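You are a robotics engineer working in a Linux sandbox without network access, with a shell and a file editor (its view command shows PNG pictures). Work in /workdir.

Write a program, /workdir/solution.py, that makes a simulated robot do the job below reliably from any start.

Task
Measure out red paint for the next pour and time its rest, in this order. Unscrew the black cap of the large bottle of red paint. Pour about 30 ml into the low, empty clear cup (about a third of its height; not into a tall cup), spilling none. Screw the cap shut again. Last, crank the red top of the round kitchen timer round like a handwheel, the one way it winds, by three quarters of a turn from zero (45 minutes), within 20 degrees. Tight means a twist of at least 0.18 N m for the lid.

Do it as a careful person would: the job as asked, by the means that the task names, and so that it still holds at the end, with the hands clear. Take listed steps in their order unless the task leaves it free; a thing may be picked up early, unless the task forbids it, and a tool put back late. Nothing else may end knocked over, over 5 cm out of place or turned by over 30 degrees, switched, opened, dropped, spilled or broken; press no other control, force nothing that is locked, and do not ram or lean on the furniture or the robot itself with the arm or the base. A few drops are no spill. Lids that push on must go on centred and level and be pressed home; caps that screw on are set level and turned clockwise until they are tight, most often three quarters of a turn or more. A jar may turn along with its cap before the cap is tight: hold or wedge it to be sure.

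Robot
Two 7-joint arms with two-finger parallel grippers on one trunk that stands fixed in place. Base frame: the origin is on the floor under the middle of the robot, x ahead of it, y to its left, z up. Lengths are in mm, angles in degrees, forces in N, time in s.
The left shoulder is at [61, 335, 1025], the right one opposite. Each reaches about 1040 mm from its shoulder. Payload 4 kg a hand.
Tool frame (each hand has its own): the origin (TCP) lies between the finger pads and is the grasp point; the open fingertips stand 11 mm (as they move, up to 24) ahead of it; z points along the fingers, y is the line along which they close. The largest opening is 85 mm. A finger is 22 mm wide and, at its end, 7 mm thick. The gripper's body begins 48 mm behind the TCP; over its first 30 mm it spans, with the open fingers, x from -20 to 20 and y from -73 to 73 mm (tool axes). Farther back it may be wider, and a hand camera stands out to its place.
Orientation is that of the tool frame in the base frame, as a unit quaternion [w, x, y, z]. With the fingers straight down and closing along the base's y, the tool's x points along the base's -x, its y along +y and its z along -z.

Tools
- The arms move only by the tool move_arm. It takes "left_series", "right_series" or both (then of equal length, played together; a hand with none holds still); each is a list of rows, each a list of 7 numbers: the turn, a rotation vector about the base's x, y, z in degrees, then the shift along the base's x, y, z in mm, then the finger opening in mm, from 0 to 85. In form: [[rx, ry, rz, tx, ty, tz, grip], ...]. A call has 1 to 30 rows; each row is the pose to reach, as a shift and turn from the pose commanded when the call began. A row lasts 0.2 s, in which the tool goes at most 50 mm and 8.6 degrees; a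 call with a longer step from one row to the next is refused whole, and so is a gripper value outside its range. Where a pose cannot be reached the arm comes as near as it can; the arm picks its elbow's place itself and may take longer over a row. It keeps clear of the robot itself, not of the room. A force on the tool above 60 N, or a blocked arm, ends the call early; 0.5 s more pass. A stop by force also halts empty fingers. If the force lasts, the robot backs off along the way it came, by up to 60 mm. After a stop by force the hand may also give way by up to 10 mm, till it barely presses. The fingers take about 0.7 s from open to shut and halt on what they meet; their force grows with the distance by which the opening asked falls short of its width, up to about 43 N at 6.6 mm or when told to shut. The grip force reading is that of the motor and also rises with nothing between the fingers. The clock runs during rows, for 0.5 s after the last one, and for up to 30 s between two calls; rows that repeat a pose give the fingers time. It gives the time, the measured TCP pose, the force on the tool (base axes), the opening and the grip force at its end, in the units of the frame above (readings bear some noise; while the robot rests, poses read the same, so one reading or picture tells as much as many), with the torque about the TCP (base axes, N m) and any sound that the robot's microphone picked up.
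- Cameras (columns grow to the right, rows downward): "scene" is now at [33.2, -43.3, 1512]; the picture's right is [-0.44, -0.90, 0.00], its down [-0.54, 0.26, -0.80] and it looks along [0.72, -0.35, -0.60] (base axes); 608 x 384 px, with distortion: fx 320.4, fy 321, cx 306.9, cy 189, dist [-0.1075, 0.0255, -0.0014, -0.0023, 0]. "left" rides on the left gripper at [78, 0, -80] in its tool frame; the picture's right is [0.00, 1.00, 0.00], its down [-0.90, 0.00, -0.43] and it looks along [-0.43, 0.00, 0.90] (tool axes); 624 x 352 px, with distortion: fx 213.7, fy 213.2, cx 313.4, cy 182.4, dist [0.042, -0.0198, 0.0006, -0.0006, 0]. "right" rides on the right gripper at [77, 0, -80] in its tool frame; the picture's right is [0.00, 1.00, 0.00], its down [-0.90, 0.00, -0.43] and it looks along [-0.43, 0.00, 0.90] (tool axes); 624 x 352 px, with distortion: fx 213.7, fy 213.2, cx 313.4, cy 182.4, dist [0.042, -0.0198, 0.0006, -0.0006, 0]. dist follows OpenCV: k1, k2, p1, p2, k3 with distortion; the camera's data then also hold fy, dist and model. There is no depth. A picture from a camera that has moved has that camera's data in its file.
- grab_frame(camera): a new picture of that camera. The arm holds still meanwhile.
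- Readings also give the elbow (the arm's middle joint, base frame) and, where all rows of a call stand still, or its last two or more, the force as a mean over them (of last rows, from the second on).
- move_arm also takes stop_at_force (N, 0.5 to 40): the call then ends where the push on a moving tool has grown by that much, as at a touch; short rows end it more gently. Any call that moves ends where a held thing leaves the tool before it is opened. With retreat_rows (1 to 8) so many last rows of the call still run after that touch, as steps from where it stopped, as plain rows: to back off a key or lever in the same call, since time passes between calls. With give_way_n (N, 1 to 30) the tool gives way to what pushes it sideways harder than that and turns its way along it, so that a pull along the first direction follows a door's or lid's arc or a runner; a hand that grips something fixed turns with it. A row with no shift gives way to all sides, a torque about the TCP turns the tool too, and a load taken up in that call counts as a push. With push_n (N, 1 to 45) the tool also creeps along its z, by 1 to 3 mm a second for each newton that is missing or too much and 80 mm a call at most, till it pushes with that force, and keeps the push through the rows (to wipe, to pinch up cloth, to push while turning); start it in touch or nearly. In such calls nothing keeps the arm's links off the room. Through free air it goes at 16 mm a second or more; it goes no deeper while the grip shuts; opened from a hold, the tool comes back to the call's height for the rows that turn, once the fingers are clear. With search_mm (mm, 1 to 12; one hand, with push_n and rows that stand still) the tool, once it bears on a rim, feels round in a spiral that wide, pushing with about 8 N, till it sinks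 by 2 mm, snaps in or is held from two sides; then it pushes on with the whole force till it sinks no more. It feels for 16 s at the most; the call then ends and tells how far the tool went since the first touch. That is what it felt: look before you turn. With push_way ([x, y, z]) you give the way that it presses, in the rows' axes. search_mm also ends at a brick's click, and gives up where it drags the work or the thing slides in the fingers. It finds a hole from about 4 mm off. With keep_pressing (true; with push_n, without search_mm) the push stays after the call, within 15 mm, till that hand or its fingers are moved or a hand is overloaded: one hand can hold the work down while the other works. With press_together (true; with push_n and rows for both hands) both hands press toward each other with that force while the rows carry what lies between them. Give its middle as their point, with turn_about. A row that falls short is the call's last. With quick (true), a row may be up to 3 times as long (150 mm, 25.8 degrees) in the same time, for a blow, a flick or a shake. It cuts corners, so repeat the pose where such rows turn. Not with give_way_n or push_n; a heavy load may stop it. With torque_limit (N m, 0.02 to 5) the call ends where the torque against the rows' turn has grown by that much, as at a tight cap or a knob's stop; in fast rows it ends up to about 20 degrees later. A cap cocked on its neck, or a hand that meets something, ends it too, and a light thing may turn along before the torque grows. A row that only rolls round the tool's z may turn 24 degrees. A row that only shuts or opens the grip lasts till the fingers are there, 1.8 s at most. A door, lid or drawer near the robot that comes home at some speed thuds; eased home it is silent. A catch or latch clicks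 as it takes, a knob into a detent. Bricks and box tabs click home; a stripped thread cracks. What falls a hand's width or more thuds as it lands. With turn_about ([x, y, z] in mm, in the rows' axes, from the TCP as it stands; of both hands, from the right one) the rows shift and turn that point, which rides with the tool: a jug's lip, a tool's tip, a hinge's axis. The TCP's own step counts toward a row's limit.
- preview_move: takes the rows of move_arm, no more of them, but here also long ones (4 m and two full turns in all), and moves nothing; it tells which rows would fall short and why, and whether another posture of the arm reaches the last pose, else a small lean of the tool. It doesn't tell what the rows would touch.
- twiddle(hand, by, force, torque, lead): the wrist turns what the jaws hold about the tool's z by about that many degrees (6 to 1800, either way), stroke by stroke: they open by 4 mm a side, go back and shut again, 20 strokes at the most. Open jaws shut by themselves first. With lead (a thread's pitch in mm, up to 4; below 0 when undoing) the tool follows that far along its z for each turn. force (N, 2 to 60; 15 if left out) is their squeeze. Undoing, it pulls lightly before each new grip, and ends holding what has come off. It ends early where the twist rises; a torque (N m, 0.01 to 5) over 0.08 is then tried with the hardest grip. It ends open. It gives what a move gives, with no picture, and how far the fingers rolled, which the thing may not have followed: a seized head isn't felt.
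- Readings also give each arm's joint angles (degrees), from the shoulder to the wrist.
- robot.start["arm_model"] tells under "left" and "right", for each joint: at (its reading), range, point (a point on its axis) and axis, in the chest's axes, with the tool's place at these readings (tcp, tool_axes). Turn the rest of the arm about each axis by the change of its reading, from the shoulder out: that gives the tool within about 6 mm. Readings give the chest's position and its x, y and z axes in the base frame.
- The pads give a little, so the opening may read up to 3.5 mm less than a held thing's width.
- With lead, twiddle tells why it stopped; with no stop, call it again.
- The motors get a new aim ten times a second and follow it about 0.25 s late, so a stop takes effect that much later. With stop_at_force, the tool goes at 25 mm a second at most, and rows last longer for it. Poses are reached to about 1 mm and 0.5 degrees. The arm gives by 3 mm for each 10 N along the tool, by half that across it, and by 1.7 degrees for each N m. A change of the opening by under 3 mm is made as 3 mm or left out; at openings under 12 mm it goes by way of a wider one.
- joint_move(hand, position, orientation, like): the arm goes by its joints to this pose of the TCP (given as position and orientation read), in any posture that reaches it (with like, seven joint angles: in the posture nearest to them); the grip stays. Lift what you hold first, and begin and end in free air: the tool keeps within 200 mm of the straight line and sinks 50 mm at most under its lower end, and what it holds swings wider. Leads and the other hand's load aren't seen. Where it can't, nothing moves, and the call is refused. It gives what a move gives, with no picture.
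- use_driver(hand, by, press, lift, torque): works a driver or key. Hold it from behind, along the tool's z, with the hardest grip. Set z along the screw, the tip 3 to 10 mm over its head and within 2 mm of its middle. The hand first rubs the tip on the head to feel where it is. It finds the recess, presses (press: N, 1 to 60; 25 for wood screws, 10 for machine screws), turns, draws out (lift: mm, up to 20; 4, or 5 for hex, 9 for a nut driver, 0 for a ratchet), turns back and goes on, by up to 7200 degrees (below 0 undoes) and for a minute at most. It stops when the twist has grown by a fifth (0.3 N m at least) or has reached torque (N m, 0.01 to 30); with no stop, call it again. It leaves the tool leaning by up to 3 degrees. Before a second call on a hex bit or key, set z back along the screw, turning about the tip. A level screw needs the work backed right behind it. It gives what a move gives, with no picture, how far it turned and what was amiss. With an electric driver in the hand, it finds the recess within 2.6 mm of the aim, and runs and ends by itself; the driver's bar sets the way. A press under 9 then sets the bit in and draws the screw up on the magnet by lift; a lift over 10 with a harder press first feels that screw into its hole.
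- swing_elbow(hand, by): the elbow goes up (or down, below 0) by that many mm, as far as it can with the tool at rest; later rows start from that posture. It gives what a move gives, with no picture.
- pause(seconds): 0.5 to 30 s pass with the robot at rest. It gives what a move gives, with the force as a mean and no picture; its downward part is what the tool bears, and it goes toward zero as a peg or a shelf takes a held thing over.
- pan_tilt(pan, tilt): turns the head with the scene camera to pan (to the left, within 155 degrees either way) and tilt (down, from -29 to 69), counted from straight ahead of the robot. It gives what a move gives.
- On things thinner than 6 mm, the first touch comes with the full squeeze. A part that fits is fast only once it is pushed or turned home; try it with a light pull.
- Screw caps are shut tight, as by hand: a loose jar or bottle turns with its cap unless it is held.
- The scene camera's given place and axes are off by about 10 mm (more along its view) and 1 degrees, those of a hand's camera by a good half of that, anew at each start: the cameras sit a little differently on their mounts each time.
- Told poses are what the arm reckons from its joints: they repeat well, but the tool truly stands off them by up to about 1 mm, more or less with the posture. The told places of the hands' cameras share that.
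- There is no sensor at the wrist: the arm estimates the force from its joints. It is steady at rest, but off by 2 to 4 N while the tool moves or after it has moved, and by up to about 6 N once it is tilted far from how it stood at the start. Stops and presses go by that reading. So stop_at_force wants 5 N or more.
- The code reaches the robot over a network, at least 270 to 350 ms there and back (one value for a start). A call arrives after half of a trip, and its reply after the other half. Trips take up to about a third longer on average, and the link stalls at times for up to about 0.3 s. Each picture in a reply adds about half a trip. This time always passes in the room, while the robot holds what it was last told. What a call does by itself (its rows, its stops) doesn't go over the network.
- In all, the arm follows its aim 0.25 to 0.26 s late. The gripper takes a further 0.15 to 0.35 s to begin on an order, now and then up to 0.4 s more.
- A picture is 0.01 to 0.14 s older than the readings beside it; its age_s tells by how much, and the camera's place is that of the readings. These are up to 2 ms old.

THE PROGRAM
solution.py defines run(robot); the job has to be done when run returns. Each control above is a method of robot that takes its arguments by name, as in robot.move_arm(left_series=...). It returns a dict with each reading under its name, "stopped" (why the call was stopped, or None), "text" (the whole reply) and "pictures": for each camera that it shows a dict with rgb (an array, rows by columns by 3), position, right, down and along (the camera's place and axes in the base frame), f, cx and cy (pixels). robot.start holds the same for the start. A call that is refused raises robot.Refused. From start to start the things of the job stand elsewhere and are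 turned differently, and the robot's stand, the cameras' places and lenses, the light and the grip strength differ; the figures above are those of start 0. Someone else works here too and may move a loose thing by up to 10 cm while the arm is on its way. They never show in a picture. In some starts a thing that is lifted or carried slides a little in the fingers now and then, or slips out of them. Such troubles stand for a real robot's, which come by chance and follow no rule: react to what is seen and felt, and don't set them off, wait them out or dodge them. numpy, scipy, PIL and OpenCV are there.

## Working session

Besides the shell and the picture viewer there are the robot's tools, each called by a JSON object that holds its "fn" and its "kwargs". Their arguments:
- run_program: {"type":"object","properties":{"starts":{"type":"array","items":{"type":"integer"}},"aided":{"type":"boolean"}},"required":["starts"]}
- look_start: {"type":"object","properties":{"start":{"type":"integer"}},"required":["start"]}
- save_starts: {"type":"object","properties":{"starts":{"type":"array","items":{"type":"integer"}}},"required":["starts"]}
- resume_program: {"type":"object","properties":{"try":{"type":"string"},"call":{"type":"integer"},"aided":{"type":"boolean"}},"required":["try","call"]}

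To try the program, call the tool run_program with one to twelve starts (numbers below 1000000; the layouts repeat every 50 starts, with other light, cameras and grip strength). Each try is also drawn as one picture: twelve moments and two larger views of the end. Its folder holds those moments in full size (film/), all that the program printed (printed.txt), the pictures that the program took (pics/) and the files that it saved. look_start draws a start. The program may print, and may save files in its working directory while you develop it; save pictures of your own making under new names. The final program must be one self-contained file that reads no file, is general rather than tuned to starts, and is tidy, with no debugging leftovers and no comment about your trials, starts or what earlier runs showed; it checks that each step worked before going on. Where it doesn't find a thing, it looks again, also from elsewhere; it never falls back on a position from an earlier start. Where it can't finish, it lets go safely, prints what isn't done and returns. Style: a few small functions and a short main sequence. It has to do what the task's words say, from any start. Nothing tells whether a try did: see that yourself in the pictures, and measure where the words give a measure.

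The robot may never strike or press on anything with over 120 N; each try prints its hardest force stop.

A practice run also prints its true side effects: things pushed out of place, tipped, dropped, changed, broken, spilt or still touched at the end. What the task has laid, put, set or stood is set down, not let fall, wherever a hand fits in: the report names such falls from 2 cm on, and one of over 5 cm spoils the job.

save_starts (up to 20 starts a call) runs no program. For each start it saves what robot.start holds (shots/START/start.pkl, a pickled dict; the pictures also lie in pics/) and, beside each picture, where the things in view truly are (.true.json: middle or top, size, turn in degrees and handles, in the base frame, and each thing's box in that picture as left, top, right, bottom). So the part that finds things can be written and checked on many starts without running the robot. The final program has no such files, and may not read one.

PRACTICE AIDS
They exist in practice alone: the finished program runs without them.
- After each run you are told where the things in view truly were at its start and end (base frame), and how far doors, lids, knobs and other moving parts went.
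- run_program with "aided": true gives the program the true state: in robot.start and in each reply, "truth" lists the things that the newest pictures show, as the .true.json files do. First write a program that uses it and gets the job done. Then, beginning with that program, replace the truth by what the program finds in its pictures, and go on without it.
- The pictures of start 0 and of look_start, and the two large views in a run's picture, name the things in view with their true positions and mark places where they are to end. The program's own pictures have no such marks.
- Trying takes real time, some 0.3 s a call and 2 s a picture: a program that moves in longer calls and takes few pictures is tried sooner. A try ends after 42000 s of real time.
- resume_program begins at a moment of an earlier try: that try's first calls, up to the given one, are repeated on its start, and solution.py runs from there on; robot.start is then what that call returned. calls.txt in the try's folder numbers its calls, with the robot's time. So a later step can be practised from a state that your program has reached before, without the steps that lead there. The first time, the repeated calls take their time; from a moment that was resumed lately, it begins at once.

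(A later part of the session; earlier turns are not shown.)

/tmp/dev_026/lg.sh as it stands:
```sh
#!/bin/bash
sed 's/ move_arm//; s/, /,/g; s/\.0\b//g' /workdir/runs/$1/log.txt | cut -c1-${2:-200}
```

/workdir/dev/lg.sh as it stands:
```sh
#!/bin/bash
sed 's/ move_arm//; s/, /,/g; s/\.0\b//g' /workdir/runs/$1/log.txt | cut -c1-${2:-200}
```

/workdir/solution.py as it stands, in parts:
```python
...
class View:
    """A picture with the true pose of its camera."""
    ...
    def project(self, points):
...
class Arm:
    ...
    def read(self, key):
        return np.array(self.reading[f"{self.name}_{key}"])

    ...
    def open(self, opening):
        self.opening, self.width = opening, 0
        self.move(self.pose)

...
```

```bash
cd /workdir && sed -n 420,780p solution.py
```

```text
            self.pose = self.measured() if self.reading["stopped"] else over
        except self.robot.Refused:
            self.go(over)
        self.go(pose)

    def park(self):
        self.opening, rest = 85, aim((520, 420 * self.side, ALOFT), 0, 42)
        if not np.allclose(self.pose, rest):
            self.travel(rest)

    def withdraw(self):
        """Open the fingers, draw them back from whatever is between them, and park."""
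        if self.pose[2, 3] < ALOFT - 10:
            self.open(min(float(self.read("finger_gap")) + 25, 85))
            clear = raised(self.pose, 28)
            self.move(clear, backed(clear, STANDOFF * (1 + clear[2, 2])), step=15)
        self.park()


# ---------------------------------------------------------------- planning

class Bench:
    """What is known: the table's front edge, where the things are, where the bottle was, and the timer's setting."""

    def __init__(self):
        self.edge, self.places, self.home = None, {}, None
        self.zero, self.wound = None, 0.0

    def depth(self, points):
        return points[..., 0] - np.polyval(self.edge, points[..., 1])

    def spots(self):
        """Where the things may stand: on the front part of the table."""
        return GRID[abs(self.depth(GRID) - 190) < 190]

    def near(self, name):
        return GRID[apart(GRID, self.places[name]) < 22]

    def room(self, spots):
        """How far a bottle at each spot would stand from the other things and from the ends of the free table."""
        gaps = [apart(spots, spot) - BULK[name][0] for name, spot in self.places.items() if name != "bottle"]
        return np.min([*gaps, self.depth(spots) + 20, FREE_DEPTH + 20 - self.depth(spots)], 0) - BULK["bottle"][0]

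    def cramped(self, spots):
        return np.maximum(1 - self.room(spots) / 250, 0)

    def crowding(self, poses, balls, but):
        """0 where the balls that ride with the tool keep well clear of the things, 1 where they all but touch."""
        centres = np.array([apply(pose, balls[:, :3]) for pose in poses])

        def gap(across, top):
            return (np.hypot(np.maximum(across, 0), np.maximum(centres[..., 2] - TABLE - top, 0)) - balls[:, 3]).min()

        gaps = [gap(apart(centres, spot) - BULK[name][0], BULK[name][1]) for name, spot in self.places.items() if name != but]
        return max(0, (25 - min(gaps)) / 20, (10 - gap(FREE_DEPTH - self.depth(centres), 60)) / 40)


def cheapest(options):
    """Of (loads, value) pairs, the value whose loads keep farthest under 1, with its cost."""
    return min(((np.sum(np.power(loads, 4)), value) for loads, value in options), key=lambda option: option[0])


def side_grip(spot, heading):
    return aim(spot + GRIP_HEIGHT * UP, heading, GRIP_PITCH)


def headings(arm, spot):
    """Headings from which the arm may come to a spot, each with how awkward it is."""
    straight = bearing(spot - arm.shoulder)
    return [(straight + off, (abs(off) + 40) / 140) for off in range(-60, 61, 10) if abs(straight + off) < 95]


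def plan_grip(bench, arm, spot):
    def option(heading, awkward):
        grip = side_grip(spot, heading)
        way = [backed(grip, d) for d in (0, STANDOFF / 2, STANDOFF)]
        return (awkward, arm.strain(*way), bench.crowding(way, HAND, "bottle")), grip

    return cheapest(option(*heading) for heading in headings(arm, spot))


def plan_stand(bench, arm, near):
    """The grip with which the bottle can be stood at a spot, or as near to it as there is room."""
    def option(spot):
        cost, grip = plan_grip(bench, arm, spot)
        return (cost ** 0.25, (apart(spot, near) / 60) ** 0.25, max(1.3 - bench.room(spot) / 20, 0)), grip

    return cheapest(option(under(near) + shift) for shift in [0, *np.vstack([ring(r, 0, range(0, 360, 30)) for r in (35, 70, 110)])])


def plan_route(bench, arm, goal):
    """The poses over which the bottle is taken round the other things to above the goal, or over them if it must."""
    start, end = at_height(arm.pose, CARRY_HEIGHT), at_height(goal, CARRY_HEIGHT)
    a, b = start[:3, 3], end[:3, 3]

    def option(spot):
        share = apart(a, spot) / (apart(a, spot) + apart(spot, b) + 1)
        via = aim(spot + CARRY_HEIGHT * UP, (1 - share) * bearing(start[:3, 2]) + share * bearing(end[:3, 2]), GRIP_PITCH)
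        room = bench.room(np.r_[np.linspace(a, spot, 25), np.linspace(spot, b, 25)])
        route = [raised(pose, 0 if room.min() > 12 else 30) for pose in (start, via, end)]
        detour = apart(a, spot) + apart(spot, b) - apart(a, b)
        return (2 * arm.strain(via), (detour + 100) / 500, *np.maximum(1 - room / 45, 0)), route

    return cheapest(option(spot) for spot in GRID[::8, ::8].reshape(-1, 3) if bench.room(spot) > 30)[1]


def cap_grip(arm, foot, pitch=90, turn=0):
    """The grip on a cap whose rim is at foot, with the fingertips just short of that rim."""
    height = 1.5 + 10.5 * np.sin(np.radians(pitch)) + 11 * np.cos(np.radians(pitch))
    return backed(aim(foot + height * UP, bearing(foot - arm.shoulder) + turn, pitch), 12)


def looking_down(grip, spot):
    """The grip, lifted and shifted so that the camera is straight over the spot."""
    return place(spot - under(apply(grip, CAMERA)) + 80 * UP) @ grip


def plan_cap_grip(bench, arm, spot, pitches=(90, 75, 60, 45), turns=range(-80, 81, 20)):
    """The pitch, as steep as may be, and the turn with which the arm reaches a cap on the table."""
    def option(pitch, turn):
        grip = cap_grip(arm, spot, pitch, turn)
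        return ((pitch < 90) * (250 - pitch) / 160, abs(turn) / 100, arm.strain(grip, raised(grip, 60)),
                bench.crowding([grip, looking_down(grip, spot)], HAND[:-3], "cap")), (pitch, turn)

    return cheapest(option(pitch, turn) for pitch in pitches for turn in turns)


def hindrance(grip, spot):
    """0 where the hand on the bottle leaves ample room for an upright hand at the spot, 1 where it leaves none."""
    return max(115 - (apart(apply(grip, HAND[:, :3]), spot) - HAND[:, 3]).min(), 0) / 40


def front_spots(bench, arm, depths):
    return [np.array([np.polyval(bench.edge, y) + depth, y, TABLE]) for y in arm.side * np.arange(-60, 540, 20) for depth in depths]


def plan_cap_rest(bench, turner, grip):
    """A spot for the cap well in from the table's edge, beside the bottle and clear of the other hand at grip."""
    bottle = bench.places["bottle"]

    def option(spot):
        rolled = [cap_grip(turner, spot, REST_PITCH) @ place(turn=roll * UP) for roll in range(0, 360, 60)]
        return (turner.strain(raised(rolled[0], 90)), bench.crowding(rolled, HAND[:-3], "cap"), hindrance(grip, spot),
                110 / (bench.depth(spot) + 20), bench.cramped(spot), bench.cramped(np.linspace(bottle, spot)).max(),
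                apart(spot, bottle) / 350, *(100 / (apart(spot, bench.places[name]) + 1) for name in ("bottle", "cup", "timer"))), spot

    return cheapest(option(spot) for spot in front_spots(bench, turner, range(50, 180, 20)))


def plan_work(bench, holder, turner):
    """The holder's grip at a free spot of the table over which the turner can stand upright."""
    def option(spot, trouble):
        strain = turner.strain(aim(spot + 180 * UP, 0, 90))
        cost, grip = plan_grip(bench, holder, spot) if strain < 1.35 else (999, side_grip(spot, 0))
        in_the_way = hindrance(grip, bench.places["cap"]) if "cap" in bench.places else 0
        return (strain, (strain / 1.15) ** 5, cost ** 0.25, in_the_way, trouble, 44 / (bench.depth(spot) + 20),
                bench.cramped(spot), apart(spot, bench.places["cup"]) / 900), grip

    others = front_spots(bench, turner, (20, 28, 38, 50, 70, 90, 110, 135))
    return cheapest([option(bench.places["bottle"], 0)] + [option(spot, 0.85) for spot in others])


def poured(holder, grip, roll):
    """The pose at a roll of the wrist; as the bottle tips, it comes lower and nearer to the cup."""
    away = np.interp(roll, (30, 78), (1, 0))
    return raised(grip, away * (CARRY_HEIGHT - POUR_HEIGHT)) @ place((0, -20 * away * holder.side, 0), holder.side * roll * UP)


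def over_cup(holder, grip, load, cup):
    """The grip, shifted so that the bottle's mouth is over the cup when the paint runs."""
    return place((cup - apply(poured(holder, grip, 88) @ load, 153 * UP)) * [1, 1, 0]) @ grip


def plan_watch(bench, turner, grip):
    """A pose from which the turner's camera sees into the cup from under the bottle's mouth."""
    def option(off):
        pose = aim(bench.places["cup"], bearing(grip[:3, 2]) - turner.side * off, 30) @ place((12, 0, -222))
        return ((abs(off - 80) + 40) / 100, turner.strain(pose), bench.crowding([pose], HAND[:-3], "bottle")), pose

    return cheapest(option(off) for off in range(60, 131, 10))


def plan_pour(bench, holder, turner):
    """The upright pose from which rolling the wrist brings the bottle's mouth over the cup."""
    cup = bench.places["cup"]

    def option(heading, awkward):
        grip = over_cup(holder, aim(cup + POUR_HEIGHT * UP, heading, GRIP_PITCH), np.linalg.inv(side_grip(0, 0)), cup)
        way = [poured(holder, grip, roll) for roll in (0, 30, 60, 80, 100)]
        unsafe = np.clip(1.4 - bench.room(way[0][:3, 3]) / 30, 0, 1.1)
        unseen = plan_watch(bench, turner, grip)[0] ** 0.25
        return (awkward, holder.strain(*way), bench.crowding(way, HAND, "bottle"), unsafe, unseen), grip

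    return cheapest(option(*heading) for heading in headings(holder, cup))


def plan_roles(bench, arms):
    """The arms as holder and turner, whichever way round suits the places of the things."""
    def cost(holder, turner):
        total = min(plan_grip(bench, holder, bench.places["bottle"])[0], RELAY_COST)
        total += plan_work(bench, holder, turner)[0] + plan_pour(bench, holder, turner)[0]
        if "cap" in bench.places:
            crossed = max(holder.side * bench.places["cap"][1] / 150, 0)
            total += plan_cap_grip(bench, turner, bench.places["cap"])[0] + crossed ** 4
        return total

    return min((arms, arms[::-1]), key=lambda pair: cost(*pair))


def on_dial(timer, heading):
    """The pose in which the lower corners of the fingertips are just over the timer's top."""
    return aim(timer + DIAL_HEIGHT * UP, heading, 18) @ place(-FINGER_CORNER)


def before_dial(timer, heading):
    """The pose from which the camera reads the timer's scale."""
    return backed(aim(timer + 75 * UP, heading, 15), 80)


def plan_strokes(bench, arms):
    """The arm for the timer, the heading at which its strokes begin, and their length."""
    timer = bench.places["timer"]

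    def option(arm, first, stroke, awkward):
        way = [on_dial(timer, first - turn) for turn in np.linspace(0, stroke, 5)]
        way += [before_dial(timer, first), before_dial(timer, first - stroke)]
        return (awkward, (72 - stroke) / 46, arm.strain(*way), bench.crowding(way, HAND[:-3], "timer")), (arm, first, stroke)

    return cheapest(option(arm, heading + stroke / 2, stroke, awkward)
                    for arm in arms for heading, awkward in headings(arm, timer) for stroke in (48, 40, 30))


# ---------------------------------------------------------------- finding and measuring

def survey(bench, arms, needed):
    """Calibrate the hand cameras and find the table's edge and the things; looks from more places if one is missing."""
    shots = {arm: [] for arm in arms}
    for lookouts, least in zip(LOOKOUTS, (SURE, SEEN)):
        for arm in arms:
            arm.park()
            for x, y, inward, pitch in lookouts:
                pose = aim((x, y * arm.side, ALOFT), -inward * arm.side, pitch)
                arm.go(pose, pose)
                picture = arm.look().picture
                shots[arm].append((*mount_error(picture, arm.measured()), picture))
            arm.mount = max(shots[arm], key=lambda shot: shot[1])[0]
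            arm.park()
        views = [View(picture, arm.mount) for arm in arms for _, _, picture in shots[arm]]
        bench.edge = bench.edge or table_edge(views)
        found = {name: search(name, views, bench.spots()) for name in {*needed, *bench.places}}
        bench.places.update({name: spot for name, (spot, score) in found.items() if score > least})
        if all(score > least for _, score in found.values()):
            break
    for name in needed:
        if found[name][1] <= SEEN:
            raise Trouble(f"the {name} is not to be seen")


def locate(bench, view, name):
    """Note and give the exact place of a thing, which has to be about where it was last seen."""
    parts, reaches = {"bottle": (["foot", "shoulder"], (12, 8, 5, 3, 2)), "timer": (["dome"], (8, 5, 3, 2)),
                      "cup": (["rim"], (4, 3, 2))}[name]
    spot, score = search(name, [view], bench.near(name))
    pose, share = fit_parts(view, parts, place(spot), STANDING, reaches)
    if score < 0.15 or share < 0.5:
        raise Trouble(f"the {name} is no longer where it was")
    bench.places[name] = under(pose[:3, 3])
    return bench.places[name]


def in_hand(arm):
    """Measure anew how the bottle sits between the pads; gives its pose in the base frame and the view."""
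    view, tool = arm.look(), arm.measured()
    fits = []
    for slide in sorted(np.mgrid[-12:7:6, :1, -6:7:6].reshape(3, -1).T, key=np.linalg.norm):
        guess = tool @ place(slide) @ arm.load
        top = "neck" if is_open(guess, view) else "cap"
        fits.append(fit_parts(view, ["shoulder", top], guess, GRIPPED, (12, 8, 5, 3, 2)))
        if fits[-1][1] > 0.64:
            break
    pose, share = max(fits, key=lambda fit: fit[1])
    if share > 0.45:
        arm.load = np.linalg.inv(tool) @ pose
    if share <= 0.45 or np.linalg.norm(apply(arm.load, GRIP_HEIGHT * UP)) > 22:
        raise Trouble("the bottle has slid in the fingers")
    return pose, view


def is_open(bottle, view):
    """Whether the bottle's red neck shows."""
    near = bearing(apply(np.linalg.inv(bottle), view.eye)) + np.arange(-40, 41, 10)
    return np.mean([view.at(view.red, apply(bottle, ring(NECK[0][0], z, near))) > 0.5 for z in (137, 140, 143)]) > 0.5


def is_hollow(view, cap):
    """Whether the cap on the table shows its dark inside."""
    return np.percentile(view.at(view.grey, cap + solid([(10, 21), (14, 21)])), 20) < 0.1 * np.percentile(view.grey, 70)


def loose_cap(bench, view):
    """The pose of the cap on the table, flat or on edge like a wheel, and how well it fits."""
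    spot = search("cap", [view], bench.near("cap"))[0]
    flat = [(place(guess), STANDING) for guess in (spot, bench.places["cap"])]
    wheels = [(place(spot + 18 * UP, turn * UP) @ place((-10.4, 0, 0), (0, 90, 0)), ON_EDGE) for turn in range(0, 180, 30)]
    fits = [fit_parts(view, ["loose cap"], *guess, (16, 12, 8, 5, 3, 2)) for guess in flat + wheels]
    return max(fits, key=lambda fit: fit[1])


def cap_gap(bottle, view):
    """How far the cap's rim stands over its place when shut, at the most."""
    pose = fit_parts(view, ["shoulder"], place(bottle[:3, 3]), [3, 3, 3, 0.01, 0.01, 0.01])[0]
    gaps = np.arange(-2, 22, 0.1)
    near = bearing(view.eye - pose[:3, 3]) + np.arange(-44, 45, 3)
    wall = view.at(view.redness + view.grey, apply(pose, [ring(CAP[0][0], CAP_SHUT + gap, near) for gap in gaps]))
    rims = gaussian_filter1d(np.nan_to_num(wall).reshape(len(gaps), 3, -1).mean(2), 4, 0, 1).argmin(0)
    return gaps[rims].max()


def paint_in(view, cup):
    """Millilitres in the cup, from how high the red stands on its far wall; the first of the stream counts as 1."""
    (r0, z0), (r1, z1) = CUP_INSIDE
    heights = np.arange(z0, z1 - 4, 0.2)
    radii = np.interp(heights, (z0, z1), (r0, r1))
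    far = bearing(cup - view.eye) + np.arange(-60, 61, 5)
    wall = cup + np.array([ring(r, z, far) for r, z in zip(radii, heights)])
    redness = view.at(view.redness, wall)
    red = view.at(view.red, wall) > 0.5
    if red[:10].mean() < 0.2:
        return float(red.any(1).mean() > 0.25)
    half = (np.median(redness[red]) + np.percentile(redness, 15)) / 2
    likely = abs(np.arange(len(heights)) - np.percentile((redness > half).sum(0), 45) - 10) < 25
    top = int(np.median((gaussian_filter1d(redness, 3, 0, 1) * likely[:, None]).argmin(0)))
    return np.pi * (heights[top] - z0) * (r0 ** 2 + r0 * radii[top] + radii[top] ** 2) / 3000


def read_scale(views, timer):
    """Bearing of one of the dial's numerals, which stand 60 apart, and of the base's red mark (None if hidden)."""
    angles = np.array([bearing(view.eye - timer) + np.arange(-60, 60) for view in views])

    def relief(image, heights):
        bands = [np.mean([view.at(image(view), timer + ring(30.7, z, near)) for z in heights], 0) for view, near in zip(views, angles)]
        return bands - median_filter(bands, (1, 41), mode="mirror")

    ink = relief(lambda view: view.darkness, range(43, 48))
    mark = relief(lambda view: view.redness + view.grey, range(24, 31))
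    numeral = np.degrees(np.angle(np.sum(ink * np.exp(6j * np.radians(angles))))) / 6
    return numeral, angles.flat[mark.argmax()] if mark.max() > 20 else None


# ---------------------------------------------------------------- the bottle

def close_on_bottle(arm, spot):
    arm.go(side_grip(spot, bearing(arm.pose[:3, 2])), step=12)
    arm.take(BOTTLE_WIDTH)
    arm.load = np.linalg.inv(side_grip(0, 0))


def hold_bottle(bench, arm):
    if not arm.width:
        grip = plan_grip(bench, arm, bench.places["bottle"])[1]
        arm.travel(raised(backed(grip, 2 * STANDOFF), 115))
```

```bash
cd /workdir && sed -n 780,1083p solution.py
```

```text
        arm.travel(raised(backed(grip, 2 * STANDOFF), 115))
        for distance in (STANDOFF, STANDOFF - 15):
            arm.go(backed(side_grip(locate(bench, arm.look(), "bottle"), bearing(grip[:3, 2])), distance))
        close_on_bottle(arm, bench.places["bottle"])
        if bench.home is None:
            bench.home = bench.places["bottle"]


def carry(bench, arm, goal):
    """Take the bottle gently to above the goal, watching how it sits in the fingers."""
    for pose, step in zip(plan_route(bench, arm, goal), (6, 20, 20)):
        arm.go(pose, step=step, turn_step=4)
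        in_hand(arm)


def set_down(arm):
    """Lower the bottle till it stands and open the fingers, so that it settles upright."""
    drop = apply(arm.pose @ arm.load, solid(FOOT))[:, 2].min() - TABLE
    arm.move(raised(arm.pose, -drop - 1.5), step=4, stop_at_force=12)
    arm.open(70)


def fetch_bottle(bench, holder, turner):
    """Get the bottle into the holder's hand; if that can hardly take it, the other hand first brings it nearer."""
    own, other = (plan_grip(bench, arm, bench.places["bottle"])[0] for arm in (holder, turner))
    if not holder.width and own > other + RELAY_COST:
        present(bench, turner, holder)
        turner.withdraw()
    hold_bottle(bench, holder)


def present(bench, holder, turner):
    """Hold the bottle standing where the turner can work on it; gives its pose and a view of it."""
    fetch_bottle(bench, holder, turner)
    grip = plan_work(bench, holder, turner)[1]
    if np.linalg.norm(change(holder.pose, grip)[0]) > 5:
        carry(bench, holder, grip)
        set_down(holder)
        bench.places["bottle"] = under(apply(in_hand(holder)[0], 120 * UP))
        close_on_bottle(holder, bench.places["bottle"])
    return in_hand(holder)


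def put_back(bench, holder, turner):
    """Stand the bottle where it was found; the other hand takes over if it reaches there much better."""
    def cost(arm):
        return sum(plan_grip(bench, arm, spot)[0] for spot in (bench.places["bottle"], bench.home))

    if cost(holder) > cost(turner) + RELAY_COST:
        holder.withdraw()
        holder = turner
    hold_bottle(bench, holder)
    if apart(holder.pose[:3, 3], bench.home) > 15:
        carry(bench, holder, plan_stand(bench, holder, bench.home)[1])
    set_down(holder)
    bench.places["bottle"] = under(in_hand(holder)[0][:3, 3])
    holder.withdraw()


# ---------------------------------------------------------------- the cap

def unscrew(turner, bottle):
    seat = cap_grip(turner, apply(bottle, CAP_SHUT * UP))
    turner.opening = 60
    turner.travel(raised(seat, 28))
    turner.go(seat, seat, step=10)
    turner.take(CAP_WIDTH)
    if not any("come off" in turner.twiddle(by=-540, force=40, torque=1.5, lead=-3) for _ in range(3)):
        raise Trouble("the cap does not come off")
    turner.width = CAP_WIDTH
    turner.go(turner.within(at_height(turner.pose, CAP_CARRY)), step=8)


def lay_cap(bench, arm, other):
    """Lay the held cap aside; it is carried high enough to clear the neck even if it slides in the fingers."""
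    spot = bench.places["cap"] = plan_cap_rest(bench, arm, other.pose)[1]
    over, rest = (cap_grip(arm, spot, pitch) @ place(turn=0.85 * arm.twist() * UP) for pitch in (REST_PITCH - 8, REST_PITCH))
    height = max(arm.pose[2, 3] - TABLE, CAP_CARRY)
    arm.go(arm.within(at_height(arm.pose, height)), at_height(over, height), raised(rest, 22), step=45, turn_step=8)
    arm.move(rest, step=3, stop_at_force=6)
    arm.withdraw()


def open_bottle(bench, holder, turner):
    bottle, view = present(bench, holder, turner)
    if not is_open(bottle, view):
        unscrew(turner, bottle)
        lay_cap(bench, turner, holder)
        if not is_open(*in_hand(holder)):
            raise Trouble("the cap is still on the bottle")


def topple_cap(bench, arm, wheel):
    """Push a cap that stands on edge over with the shut fingertips, the way that has more room."""
    top = apply(wheel, 10.4 * UP) + 15 * UP
    way = max(wheel[:3, 2], -wheel[:3, 2], key=lambda way: bench.room(top + 40 * way))
    start, end = (place(top + d * way - apply(arm.pose, (-11, 0, 24))) @ arm.pose for d in (-38, 30))
    arm.opening = 0
    arm.go(raised(start, 20), start, end, raised(end, 20), step=10)


def turn_cap_over(bench, giver, taker, pitch):
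    """Pass a cap that is held upside down to the other hand, which lays it down the right way up."""
    offer = aim(HANDOVER, -90 * giver.side, 0) @ place(turn=-90 * giver.side * UP)
    grip = backed(aim(HANDOVER, -90 * taker.side, 0), 27)
    taker.withdraw()
    taker.opening = 56
    taker.travel(taker.aloft(backed(grip, 220) @ place(turn=(0, -90, 0))))
    giver.go(giver.aloft(giver.pose), offer @ np.linalg.inv(cap_grip(giver, 0)) @ cap_grip(giver, 0, pitch))
    taker.go(backed(grip, 70), backed(grip, 30), backed(grip, 15), grip, grip, step=20)
    taker.take(CAP_WIDTH)
    giver.open(56)
    giver.go(giver.aloft(place((0, 150 * giver.side, 0)) @ giver.pose))
    lay_cap(bench, taker, giver)


def inspect_cap(bench, arm, grip):
    """The cap's pose and the view that shows it, from over the grip or else from straight above."""
    arm.opening = 60
    for reach, pose, least in ((arm.travel, raised(grip, 60), 0.75), (arm.go, looking_down(grip, bench.places["cap"]), 0.5)):
        reach(pose)
        view = arm.look()
        cap, share = loose_cap(bench, view)
        if share > least:
            bench.places["cap"] = under(cap[:3, 3])
            return cap, view
    raise Trouble("the cap is no longer where it was")


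def pick_cap(bench, holder, turner):
    """Take the cap from the table and give the pitch of the grip; a cap that has fallen wrong is only righted."""
    pitch, turn = plan_cap_grip(bench, turner, bench.places["cap"])[1]
    cap, view = inspect_cap(bench, turner, cap_grip(turner, bench.places["cap"], pitch, turn))
    if cap[2, 2] < 0.5:
        topple_cap(bench, turner, cap)
        raise Trouble("the cap stood on edge")
    grip = cap_grip(turner, bench.places["cap"], pitch, turn)
    turner.opening = 50
    turner.go(raised(grip, 50), grip, grip, step=10)
    turner.take(CAP_WIDTH)
    turner.go(raised(grip, 40), step=6)
    if is_hollow(view, bench.places["cap"]):
        turn_cap_over(bench, turner, holder, pitch)
        raise Trouble("the cap lay upside down")
    return pitch


def seat_cap(turner, seat):
    """Bring the held cap over the neck and lower it, feeling round if it catches on the rim."""
    over = turner.within(at_height(seat, CAP_CARRY))
    up = [turner.within(raised(turner.pose, share * (over[2, 3] - turner.pose[2, 3]))) for share in (0.5, 1)]
    turner.go(*up, over, over, step=45)
    turner.move(raised(seat, 24), raised(seat, -5), step=3, stop_at_force=6)
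    if turner.pose[2, 3] > seat[2, 3] + 5:
        turner.move(turner.pose, turner.pose, push_n=8, search_mm=5, push_way=[0, 0, -1])


def close_bottle(bench, holder, turner):
    bottle, view = present(bench, holder, turner)
    neck = apply(bottle, CAP_LOOSE * UP)
    upright = cap_grip(turner, neck)
    if is_open(bottle, view):
        seat_cap(turner, cap_grip(turner, neck, pick_cap(bench, holder, turner)))
    else:
        unscrew(turner, bottle)
        seat_cap(turner, raised(turner.pose, upright[2, 3] - turner.pose[2, 3]))
    if cap_gap(bottle, holder.look()) > 9:
        raise Trouble("the cap does not go over the neck")
    turner.open(50)
    turner.pose = turner.measured()
    turner.go(upright, upright, step=5)
    tight = any("torque" in turner.twiddle(by=540, force=30, torque=CAP_TORQUE, lead=3) for _ in range(2))
    turner.withdraw()
    if not tight or cap_gap(*in_hand(holder)) > 1.6:
        raise Trouble("the cap is not tight")
    bench.places.pop("cap", None)


# ---------------------------------------------------------------- the paint

def dose(bench, holder, turner, grip):
    """Tip the bottle bit by bit while the cup and the level in it are watched."""
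    roll, ml = FIRST_ROLL, paint_in(turner.look(), bench.places["cup"])
    while ml < PAINT_ML - 7:
        rise = 0
        while ml + np.clip(rise, 3.8, 8) < PAINT_ML:
            if rise < 0.4:
                roll += 0.5 if ml else 1 if roll > 79 else 2
                if roll > LAST_ROLL:
                    raise Trouble("no more paint runs into the cup")
                holder.go(poured(holder, grip, roll), turn_step=3)
            view = turner.look()
            before, ml = ml, paint_in(view, bench.places["cup"])
            rise = max(ml - before, 0)
            if not ml:
                locate(bench, view, "cup")
        holder.go(poured(holder, grip, roll - 12), turn_step=4.1)
        holder.robot.pause(seconds=2)
        roll, ml = roll - 1.5, paint_in(turner.look(), bench.places["cup"])
    return ml


def pour(bench, holder, turner):
    fetch_bottle(bench, holder, turner)
    grip = plan_pour(bench, holder, turner)[1]
    carry(bench, holder, poured(holder, grip, 0))
    turner.travel(plan_watch(bench, turner, grip)[1])
    for rolls in ((0, 30, FIRST_ROLL), (FIRST_ROLL,)):
        grip = over_cup(holder, grip, holder.load, locate(bench, turner.look(), "cup"))
        holder.go(*[poured(holder, grip, roll) for roll in rolls], turn_step=3)
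        in_hand(holder)
    ml = dose(bench, holder, turner, grip)
    holder.go(*[poured(holder, grip, roll) for roll in (30, 0)], turn_step=4)
    turner.park()
    print(f"The cup holds about {ml:.0f} ml.")


# ---------------------------------------------------------------- the timer

def crank(arm, timer, first, angle):
    """Turn the top clockwise under the fingertips, pressing so that the base stays; gives the hand's turn."""
    start = on_dial(timer, first)
    down = -UP - 0.25 * ring(1, 0, [bearing(timer - arm.shoulder)])[0]
    arm.opening = DIAL_GAP
    arm.go(raised(start, 25), raised(start, 12), raised(start, 6), start, step=20)
    before = arm.measured()
    arm.move(*[start] * 12, *[on_dial(timer, first - turn) for turn in np.linspace(0, angle, 19)[1:]],
             push_n=DIAL_PUSH, push_way=down.tolist())
    turned = -change(before, arm.pose)[1][2]
    for _ in range(2):
        arm.move(place(-(SAG * max(arm.read("ft_force")[2], 0) + 5) * down) @ arm.pose, step=8)
    arm.opening = 85
    arm.move(raised(arm.pose, 35), step=25)
    arm.pose = arm.measured()
    return turned


def check_timer(bench, arm, first, last):
    """Look at the scale from both ends of a stroke, and correct by it how far the top is thought to be wound."""
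    views = []
    for heading in (last, first):
        timer = bench.places["timer"]
        arm.go(raised(on_dial(timer, (first + last) / 2), 40), before_dial(timer, heading))
        views.append(arm.look())
        locate(bench, views[-1], "timer")
    numeral, mark = read_scale(views, bench.places["timer"])
    bench.zero = next(angle for angle in (mark, bench.zero, numeral) if angle is not None)
    bench.wound += (bench.zero - numeral - bench.wound + 51) % 60 - 51


def wind_timer(bench, *arms):
    arm, first, stroke = plan_strokes(bench, arms)[1]
    arm.travel(raised(before_dial(bench.places["timer"], first - stroke / 2), 130))
    locate(bench, arm.look(), "timer")
    for _ in range(16):
        check_timer(bench, arm, first, first - stroke)
        if bench.wound > TIMER_TURN - 2:
            return arm.park()
        bench.wound += crank(arm, bench.places["timer"], first, min(stroke, TIMER_TURN + 8 - bench.wound))
    raise Trouble("the timer's top does not follow")


# ---------------------------------------------------------------- the job

def stand_bottle(bench, arm):
    """Right the held bottle and stand it on the nearest free spot."""
    here = side_grip(under(arm.pose[:3, 3]), bearing(arm.pose[:3, 2]))
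    if arm.pose[2, 0] < 0.95:
        arm.go(at_height(here, CARRY_HEIGHT), turn_step=4)
    if bench.crowding([here], HAND, "bottle") > 1:
        arm.go(*plan_route(bench, arm, plan_stand(bench, arm, here[:3, 3])[1]), step=10, turn_step=3)
    set_down(arm)


def let_go(bench, holder, turner):
    """Put down whatever is held and take the hands clear."""
    for arm, other in sorted([(turner, holder), (holder, turner)], key=lambda pair: pair[0].width):
        if arm.width == CAP_WIDTH:
            lay_cap(bench, arm, other)
        if arm.width == BOTTLE_WIDTH:
            stand_bottle(bench, arm)
        arm.withdraw()


def run(robot):
    steps = [("unscrew the cap", open_bottle, ["bottle", "cup", "timer"]), ("pour the paint", pour, ["bottle", "cup"]),
             ("screw the cap shut", close_bottle, ["bottle"]), ("put the bottle back", put_back, ["bottle"]),
             ("wind the timer", wind_timer, ["timer"])]
    bench, arms = Bench(), (Arm(robot, "left"), Arm(robot, "right"))
    for arm in arms:
        arm.move(place(np.array([480, 400 * arm.side, 1080]) - arm.pose[:3, 3]) @ arm.pose)
    for tries_left in range(15, -1, -1):
        try:
            let_go(bench, *arms)
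            if tries_left:
                survey(bench, arms, steps[0][2])
                arms = plan_roles(bench, arms)
                while steps:
                    steps[0][1](bench, *arms)
                    steps.pop(0)
                return
        except (Trouble, robot.Refused) as trouble:
            print(f"Trying to {steps[0][0]}: {trouble}.")
    print("Not done:", ", ".join(step[0] for step in steps))
```

```bash
cd /workdir && python - <<'E'
import ast,re,collections
s=open('solution.py').read()
t=ast.parse(s)
defs=set()
for n in t.body:
    if isinstance(n,(ast.FunctionDef,ast.ClassDef)):
        defs.add(n.name)
        if isinstance(n,ast.ClassDef):
            defs|={m.name for m in n.body if isinstance(m,ast.FunctionDef)}
    elif isinstance(n,ast.Assign):
        defs|={x.id for tg in n.targets for x in ast.walk(tg) if isinstance(x,ast.Name)}
    elif isinstance(n,(ast.Import,ast.ImportFrom)):
        defs|={(a.asname or a.name) for a in n.names}
used=collections.Counter([x.id for x in ast.walk(t) if isinstance(x,ast.Name) and isinstance(x.ctx,ast.Load)]+[x.attr for x in ast.walk(t) if isinstance(x,ast.Attribute)])
print('unused',[d for d in defs if not used[d]])
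print('maxlen',max(map(len,s.splitlines())))
E
mkdir -p dev/v056 && cp dev/p?.py solution.py dev/v056/
```

```text
unused ['run', '__init__']
maxlen 135
```

{"fn": "run_program", "kwargs": {"starts": [40,41,42,43,44,45,46,47,48,49], "aided": false}}

```text
start 40: the program ran to its end; ended at 478 s after 225 calls; force stops 0; side effects: none; picture: runs/056_start40/film.png
truly, at the start (base frame, mm): large paint bottle middle [711.0, 81.0, 854.0], turned -19.0 degrees; clean paint cup middle [853.0, -108.0, 802.0], turned 49.0 degrees; dial middle [676.0, -66.0, 828.0], turned to 0.0 degrees (shut 0.0, open 355.0); kitchen timer middle [676.0, -66.0, 797.0], turned -47.0 degrees; lid middle [711.0, 81.0, 921.0], turned -19.0 degrees
truly, at the end (base frame, mm): large paint bottle middle [709.0, 80.0, 854.0], turned -22.0 degrees; clean paint cup middle [853.0, -108.0, 802.0], turned 49.0 degrees; dial middle [676.0, -66.0, 828.0], turned to 268.4 degrees (shut 0.0, open 355.0); lid middle [709.0, 80.0, 921.0], turned 30.0 degrees; kitchen timer middle [676.0, -66.0, 797.0], turned -48.0 degrees
truly, parts that move: dial turns from 0 (shut) to 355 (open) degrees: 0 at the start, 0 to 270.3 on the way, 268.4 at the end
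The cup holds about 29 ml.

start 41: the program ran to its end; ended at 507 s after 237 calls; force stops 0; side effects: none; picture: runs/056_start41/film.png
truly, at the start (base frame, mm): large paint bottle middle [848.0, 155.0, 854.0], turned 12.0 degrees; clean paint cup middle [694.0, 87.0, 802.0], turned -59.0 degrees; dial middle [850.0, -362.0, 828.0], turned to 0.0 degrees (shut 0.0, open 355.0); lid middle [848.0, 155.0, 921.0], turned 12.0 degrees
truly, at the end (base frame, mm): large paint bottle middle [849.0, 154.0, 854.0], turned 2.0 degrees; clean paint cup middle [694.0, 87.0, 802.0], turned -59.0 degrees; dial middle [852.0, -364.0, 828.0], turned to 269.5 degrees (shut 0.0, open 355.0); kitchen timer middle [852.0, -364.0, 797.0], turned -83.0 degrees; lid middle [849.0, 154.0, 921.0], turned 52.0 degrees
truly, parts that move: dial turns from 0 (shut) to 355 (open) degrees: 0 at the start, 0 to 271.2 on the way, 269.5 at the end
The cup holds about 30 ml.

start 42: the program ran to its end; ended at 449 s after 212 calls; force stops 0; side effects: none; picture: runs/056_start42/film.png
truly, at the start (base frame, mm): large paint bottle middle [673.0, 126.0, 854.0], turned -109.0 degrees; clean paint cup middle [728.0, -6.0, 802.0], turned 65.0 degrees; dial middle [744.0, -176.0, 828.0], turned to 0.0 degrees (shut 0.0, open 355.0); lid middle [673.0, 126.0, 921.0], turned -109.0 degrees
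truly, at the end (base frame, mm): large paint bottle middle [673.0, 127.0, 854.0], turned -106.0 degrees; clean paint cup middle [728.0, -6.0, 802.0], turned 65.0 degrees; dial middle [744.0, -176.0, 828.0], turned to 274.0 degrees (shut 0.0, open 355.0); lid middle [673.0, 127.0, 921.0], turned -55.0 degrees; kitchen timer middle [744.0, -176.0, 797.0], turned 59.0 degrees
truly, parts that move: dial turns from 0 (shut) to 355 (open) degrees: 0 at the start, 0 to 275.7 on the way, 274 at the end
The cup holds about 31 ml.

start 43: the program ran to its end; ended at 471 s after 226 calls; force stops 0; side effects: none; picture: runs/056_start43/film.png
truly, at the start (base frame, mm): large paint bottle middle [658.0, 212.0, 854.0], turned -78.0 degrees; clean paint cup middle [644.0, 3.0, 802.0], turned -64.0 degrees; dial middle [762.0, -384.0, 828.0], turned to 0.0 degrees (shut 0.0, open 355.0)
truly, at the end (base frame, mm): large paint bottle middle [656.0, 211.0, 854.0], turned -89.0 degrees; clean paint cup middle [644.0, 3.0, 802.0], turned -64.0 degrees; dial middle [762.0, -385.0, 828.0], turned to 266.3 degrees (shut 0.0, open 355.0); lid middle [656.0, 211.0, 921.0], turned -38.0 degrees; kitchen timer middle [762.0, -385.0, 797.0], turned -115.0 degrees
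truly, parts that move: dial turns from 0 (shut) to 355 (open) degrees: 0 at the start, 0 to 267.9 on the way, 266.3 at the end
The cup holds about 31 ml.

start 44: the program ran to its end; ended at 509 s after 244 calls; force stops 0; side effects: none; picture: runs/056_start44/film.png
truly, at the start (base frame, mm): large paint bottle middle [747.0, 227.0, 854.0], turned -153.0 degrees; clean paint cup middle [763.0, -258.0, 802.0], turned -2.0 degrees; dial middle [787.0, -402.0, 828.0], turned to 0.0 degrees (shut 0.0, open 355.0); kitchen timer middle [787.0, -402.0, 797.0], turned -73.0 degrees
truly, at the end (base frame, mm): large paint bottle middle [744.0, 227.0, 854.0], turned -164.0 degrees; clean paint cup middle [763.0, -258.0, 802.0], turned -2.0 degrees; dial middle [790.0, -400.0, 828.0], turned to 270.2 degrees (shut 0.0, open 355.0); lid middle [744.0, 227.0, 921.0], turned -117.0 degrees; kitchen timer middle [790.0, -400.0, 797.0], turned -75.0 degrees
truly, parts that move: dial turns from 0 (shut) to 355 (open) degrees: 0 at the start, 0 to 271.9 on the way, 270.2 at the end
The cup holds about 30 ml.

start 45: the program ran to its end; ended at 479 s after 231 calls; force stops 0; side effects: none; picture: runs/056_start45/film.png
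truly, at the start (base frame, mm): large paint bottle middle [775.0, 352.0, 854.0], turned 128.0 degrees; clean paint cup middle [801.0, 56.0, 802.0], turned -145.0 degrees; dial middle [803.0, -432.0, 828.0], turned to 0.0 degrees (shut 0.0, open 355.0)
truly, at the end (base frame, mm): large paint bottle middle [775.0, 352.0, 854.0], turned 127.0 degrees; clean paint cup middle [801.0, 56.0, 802.0], turned -145.0 degrees; dial middle [804.0, -433.0, 828.0], turned to 274.7 degrees (shut 0.0, open 355.0); lid middle [775.0, 352.0, 921.0], turned 151.0 degrees; kitchen timer middle [804.0, -433.0, 797.0], turned -59.0 degrees; lid middle [926.0, 437.0, 850.0], turned -111.0 degrees; lid middle [924.0, 371.0, 850.0], turned -71.0 degrees
truly, parts that move: dial turns from 0 (shut) to 355 (open) degrees: 0 at the start, 0 to 276.3 on the way, 274.7 at the end; kitchen scale tare button slides from 0 (shut) to 2 (open) mm: -0 at the start, -0 to -0 on the way, -0 at the end
The cup holds about 27 ml.

start 46: the program ran to its end; ended at 566 s after 269 calls; force stops 0; side effects: none; picture: runs/056_start46/film.png
truly, at the start (base frame, mm): large paint bottle middle [651.0, 127.0, 854.0], turned 34.0 degrees; clean paint cup middle [780.0, 136.0, 802.0], turned 61.0 degrees; dial middle [724.0, -193.0, 828.0], turned to 0.0 degrees (shut 0.0, open 355.0); lid middle [651.0, 127.0, 921.0], turned 34.0 degrees; kitchen timer middle [724.0, -193.0, 797.0], turned -10.0 degrees
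truly, at the end (base frame, mm): large paint bottle middle [653.0, 128.0, 854.0], turned 23.0 degrees; clean paint cup middle [780.0, 136.0, 802.0], turned 61.0 degrees; dial middle [724.0, -193.0, 828.0], turned to 271.2 degrees (shut 0.0, open 355.0); lid middle [653.0, 128.0, 921.0], turned 82.0 degrees; kitchen timer middle [724.0, -193.0, 797.0], turned -12.0 degrees
truly, parts that move: dial turns from 0 (shut) to 355 (open) degrees: 0 at the start, 0 to 272.9 on the way, 271.2 at the end
The cup holds about 30 ml.
Trying to screw the cap shut: the left hand lost what it held.

start 47: the program ran to its end; ended at 539 s after 240 calls; force stops 0; side effects: none; picture: runs/056_start47/film.png
truly, at the start (base frame, mm): large paint bottle middle [718.0, 324.0, 854.0], turned -136.0 degrees; clean paint cup middle [890.0, 25.0, 802.0], turned -109.0 degrees; dial middle [784.0, -292.0, 828.0], turned to 0.0 degrees (shut 0.0, open 355.0)
truly, at the end (base frame, mm): large paint bottle middle [721.0, 322.0, 854.0], turned -136.0 degrees; clean paint cup middle [890.0, 25.0, 802.0], turned -109.0 degrees; dial middle [785.0, -293.0, 828.0], turned to 272.8 degrees (shut 0.0, open 355.0); lid middle [721.0, 322.0, 921.0], turned -89.0 degrees; kitchen timer middle [785.0, -293.0, 797.0], turned -134.0 degrees
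truly, parts that move: dial turns from 0 (shut) to 355 (open) degrees: 0 at the start, 0 to 274.4 on the way, 272.8 at the end; kitchen scale tare button slides from 0 (shut) to 2 (open) mm: -0 at the start, -0 to -0 on the way, -0 at the end
The cup holds about 29 ml.

start 48: the program ran to its end; ended at 740 s after 357 calls; force stops 0; side effects: none; picture: runs/056_start48/film.png
truly, at the start (base frame, mm): large paint bottle middle [659.0, 73.0, 854.0], turned -75.0 degrees; clean paint cup middle [861.0, -46.0, 802.0], turned -118.0 degrees; dial middle [694.0, -170.0, 828.0], turned to 0.0 degrees (shut 0.0, open 355.0); lid middle [659.0, 73.0, 921.0], turned -75.0 degrees; kitchen timer middle [694.0, -170.0, 797.0], turned 136.0 degrees
truly, at the end (base frame, mm): large paint bottle middle [658.0, 74.0, 854.0], turned -70.0 degrees; clean paint cup middle [861.0, -46.0, 802.0], turned -118.0 degrees; dial middle [694.0, -170.0, 828.0], turned to 269.8 degrees (shut 0.0, open 355.0); kitchen timer middle [694.0, -170.0, 797.0], turned 135.0 degrees; lid middle [658.0, 74.0, 921.0], turned 80.0 degrees; lid middle [936.0, 401.0, 850.0], turned -69.0 degrees
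truly, parts that move: dial turns from 0 (shut) to 355 (open) degrees: 0 at the start, 0 to 272.3 on the way, 269.8 at the end
Trying to unscrew the cap: the left hand lost what it held.
The cup holds about 27 ml.
Trying to screw the cap shut: the left hand lost what it held.
Trying to screw the cap shut: the cap lay upside down.

start 49: the program ran to its end; ended at 517 s after 233 calls; force stops 0; side effects: none; picture: runs/056_start49/film.png
truly, at the start (base frame, mm): large paint bottle middle [744.0, 337.0, 854.0], turned 32.0 degrees; clean paint cup middle [896.0, 98.0, 802.0], turned 8.0 degrees; dial middle [815.0, -361.0, 828.0], turned to 0.0 degrees (shut 0.0, open 355.0); lid middle [744.0, 337.0, 921.0], turned 32.0 degrees
truly, at the end (base frame, mm): large paint bottle middle [745.0, 338.0, 854.0], turned 65.0 degrees; clean paint cup middle [896.0, 98.0, 802.0], turned 8.0 degrees; dial middle [815.0, -362.0, 828.0], turned to 271.3 degrees (shut 0.0, open 355.0); lid middle [745.0, 338.0, 921.0], turned 113.0 degrees; kitchen timer middle [815.0, -362.0, 797.0], turned 108.0 degrees
truly, parts that move: dial turns from 0 (shut) to 355 (open) degrees: 0 at the start, 0 to 273.1 on the way, 271.3 at the end
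The cup holds about 26 ml.
```

View /workdir/runs/056_start49/film.png

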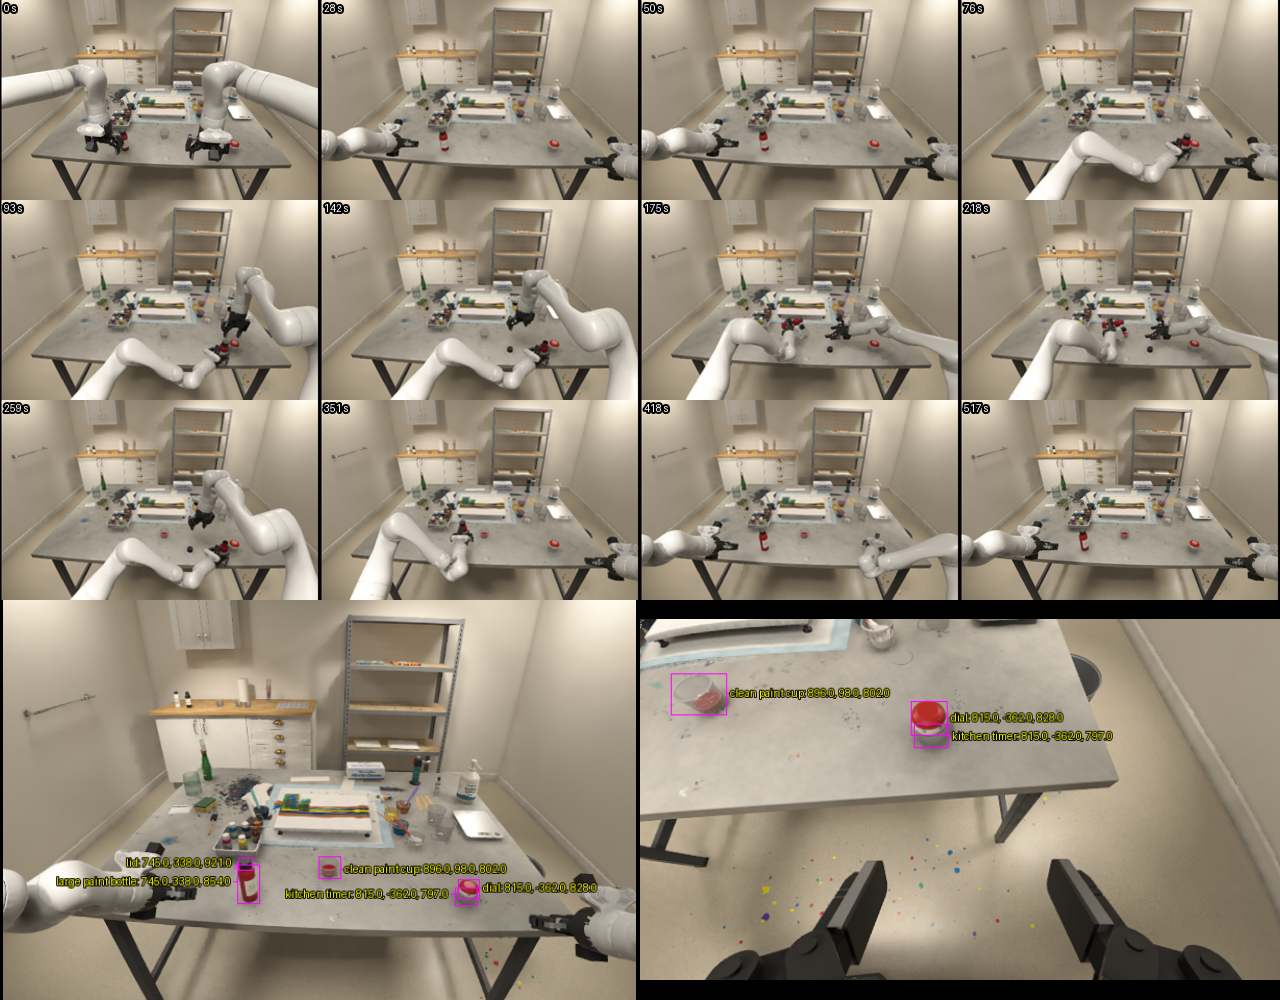

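```bash
cd /workdir && ls runs/056_start49 runs/056_start49/film; ls runs/056_start49/pics | wc -l; head -30 runs/056_start49/calls.txt | cut -c1-200; grep -h twiddle runs/056_start4[0-2]/calls.txt | cut -c1-260
```

```text
runs/056_start49:
calls.txt
film
film.png
pics
printed.txt
solution.py

runs/056_start49/film:
00_0s.png
01_28s.png
02_50s.png
03_76s.png
04_93s.png
05_142s.png
06_175s.png
07_218s.png
08_259s.png
09_351s.png
10_418s.png
11_517s.png
162
1 1.5 s move_arm
2 4.3 s move_arm
3 10.6 s move_arm
4 15.9 s joint_move
5 16.9 s move_arm
6 22.8 s move_arm
7 28.0 s joint_move
8 29.0 s move_arm
9 32.3 s move_arm
10 32.9 s grab_frame
11 36.5 s move_arm
12 36.9 s grab_frame
13 40.5 s move_arm
14 40.9 s grab_frame
15 44.5 s move_arm
16 45.0 s grab_frame
17 49.9 s move_arm
18 54.0 s joint_move
19 55.3 s move_arm
20 55.8 s grab_frame
21 58.0 s move_arm
22 58.3 s grab_frame
23 59.7 s move_arm
24 61.8 s move_arm
25 64.0 s move_arm
26 66.9 s move_arm
27 67.3 s grab_frame
28 69.8 s move_arm
29 70.2 s grab_frame
30 76.3 s move_arm
43 123.0 s twiddle
140 299.0 s twiddle
43 123.5 s twiddle
143 305.6 s twiddle
32 103.7 s twiddle
133 286.7 s twiddle
```

```bash
cd /workdir && ls runs/056_start49/pics | head -8; cat runs/056_start49/pics/$(ls runs/056_start49/pics | grep json | sed -n 30p) | head -c 700; echo; cat dev/capsum.sh | head -20; ls dev | head -100 | tr '\n' ' '
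```

```text
000_left.json
000_left.png
000_right.json
000_right.png
000_scene.json
000_scene.png
014_left.json
014_left.png
{"position": [802.3, -96.5, 1007.8], "right": [0.9019, -0.432, 0.0002], "down": [-0.3556, -0.7428, -0.5672], "along": [0.2452, 0.5115, -0.8235], "f": 213.7, "cx": 313.4, "cy": 182.4, "fy": 213.2, "dist": [0.042, -0.0198, 0.0006, -0.0006, 0], "model": "radial", "age_s": 0.025}
#!/bin/bash
for d in "$@"; do echo "== $(basename $d)"; /workdir/dev/lg.sh $(basename $d) 400 | grep -E "^(seat|cap_gap|hollow|TROUBLE|REFUSED|poured|loose_cap)" | sed -E 's/loose_cap \[[^]]*\] (\[[^]]*\]) \[([0-9.]+).*/cap \1 \2/; s/poured ([0-9]+).*/ml \1/' | tr '\n' ';'; echo; done
base.py build.sh capsum.sh drib.py e1.py e2.py e3.py e4.py e5.py e6.py ed.py fing.pkl fing0.py fing1.py fitprof.py fk.py lay.pkl lay.py lg.sh lib.py mc.py mont.py off.py old_p4.txt p0.py p1.py p2.py p3.py p4.py p5.py post.pkl post.py rec.py roles.py routes.py scales.pkl scales.py strokes.py sum.py tcup.py thand.py theld.py thollow.py tim.sh tlevel.py tmargin.py tplan.py tplan2.py tsearch.py tside.py tsum.py v0.py v018 v040 v044 v056 x1.py x2.py x3.py x4.py x5.py x6.py x7.py x8.py xb.sh 
```

```bash
cd /workdir && cat > dev/final_check.py <<'E'
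import sys,glob,json,os,re
import numpy as np, cv2
sys.path.insert(0,'/workdir')
import solution as S
cups={40:(853,-108),41:(694,87),42:(728,-6),43:(644,3),44:(763,-258),45:(801,56),46:(780,136),47:(890,25),48:(861,-46),49:(896,98)}
tiles=[];caps=[];ends=[]
def load(p):
    d=json.load(open(p[:-4]+'.json')); d['rgb']=cv2.imread(p)[:,:,::-1].copy(); return d
for s,c in cups.items():
    r=f'runs/056_start{s}'
    calls=[l.split() for l in open(r+'/calls.txt')]
    grabs=[int(l[0]) for l in calls if l[3]=='grab_frame']
    pics=sorted([p for p in glob.glob(r+'/pics/*.png') if not os.path.basename(p).startswith('000')],key=lambda p:int(os.path.basename(p).split('_')[0]))
    lastpause=[int(l[0]) for l in calls if l[3]=='pause'][-1]
    lasttw=[int(l[0]) for l in calls if l[3]=='twiddle'][-1]
    i=next(k for k,g in enumerate(grabs) if g>lastpause); j=next(k for k,g in enumerate(grabs) if g>lasttw)
    print(s,len(grabs),len(pics),pics[i][-13:],pics[j][-13:])
    d=load(pics[i]); v=S.View(d,np.eye(4))
    u=v.project(np.array([*c,805.])).astype(int)
    im=cv2.imread(pics[i]); t=im[max(u[1]-50,0):u[1]+40,u[0]-50:u[0]+50]
    t=cv2.resize(t,(300,270),interpolation=cv2.INTER_CUBIC); cv2.putText(t,str(s),(5,20),0,0.7,(0,255,0),2); tiles.append(t)
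    im=cv2.imread(pics[j]); caps.append(cv2.resize(im[0:216,193:433],(300,270)))
    e=cv2.imread(sorted(glob.glob(r+'/film/*.png'))[-1]); ends.append(e)
cv2.imwrite('/workdir/dev/chk_cups.png',np.vstack([np.hstack(tiles[:5]),np.hstack(tiles[5:]),np.hstack(caps[:5]),np.hstack(caps[5:])]))
print(ends[0].shape)
h=ends[0].shape[0]
ends=[cv2.putText(e[int(h*.38):].copy(),str(s),(5,20),0,0.7,(0,255,0),2) for e,s in zip(ends,cups)]
cv2.imwrite('/workdir/dev/chk_ends.png',np.vstack([np.hstack(ends[k:k+2]) for k in range(0,10,2)]))
E
python dev/final_check.py
```

```text
40 73 73 /136_left.png 176_right.png
41 76 76 138_right.png /178_left.png
42 68 68 /125_left.png 167_right.png
43 74 74 /130_left.png 171_right.png
44 83 83 146_right.png /186_left.png
45 78 78 142_right.png /182_left.png
46 80 80 /133_left.png 215_right.png
47 79 79 141_right.png /182_left.png
48 106 106 /172_left.png 319_right.png
49 78 78 143_right.png /185_left.png
(400, 640, 3)
```

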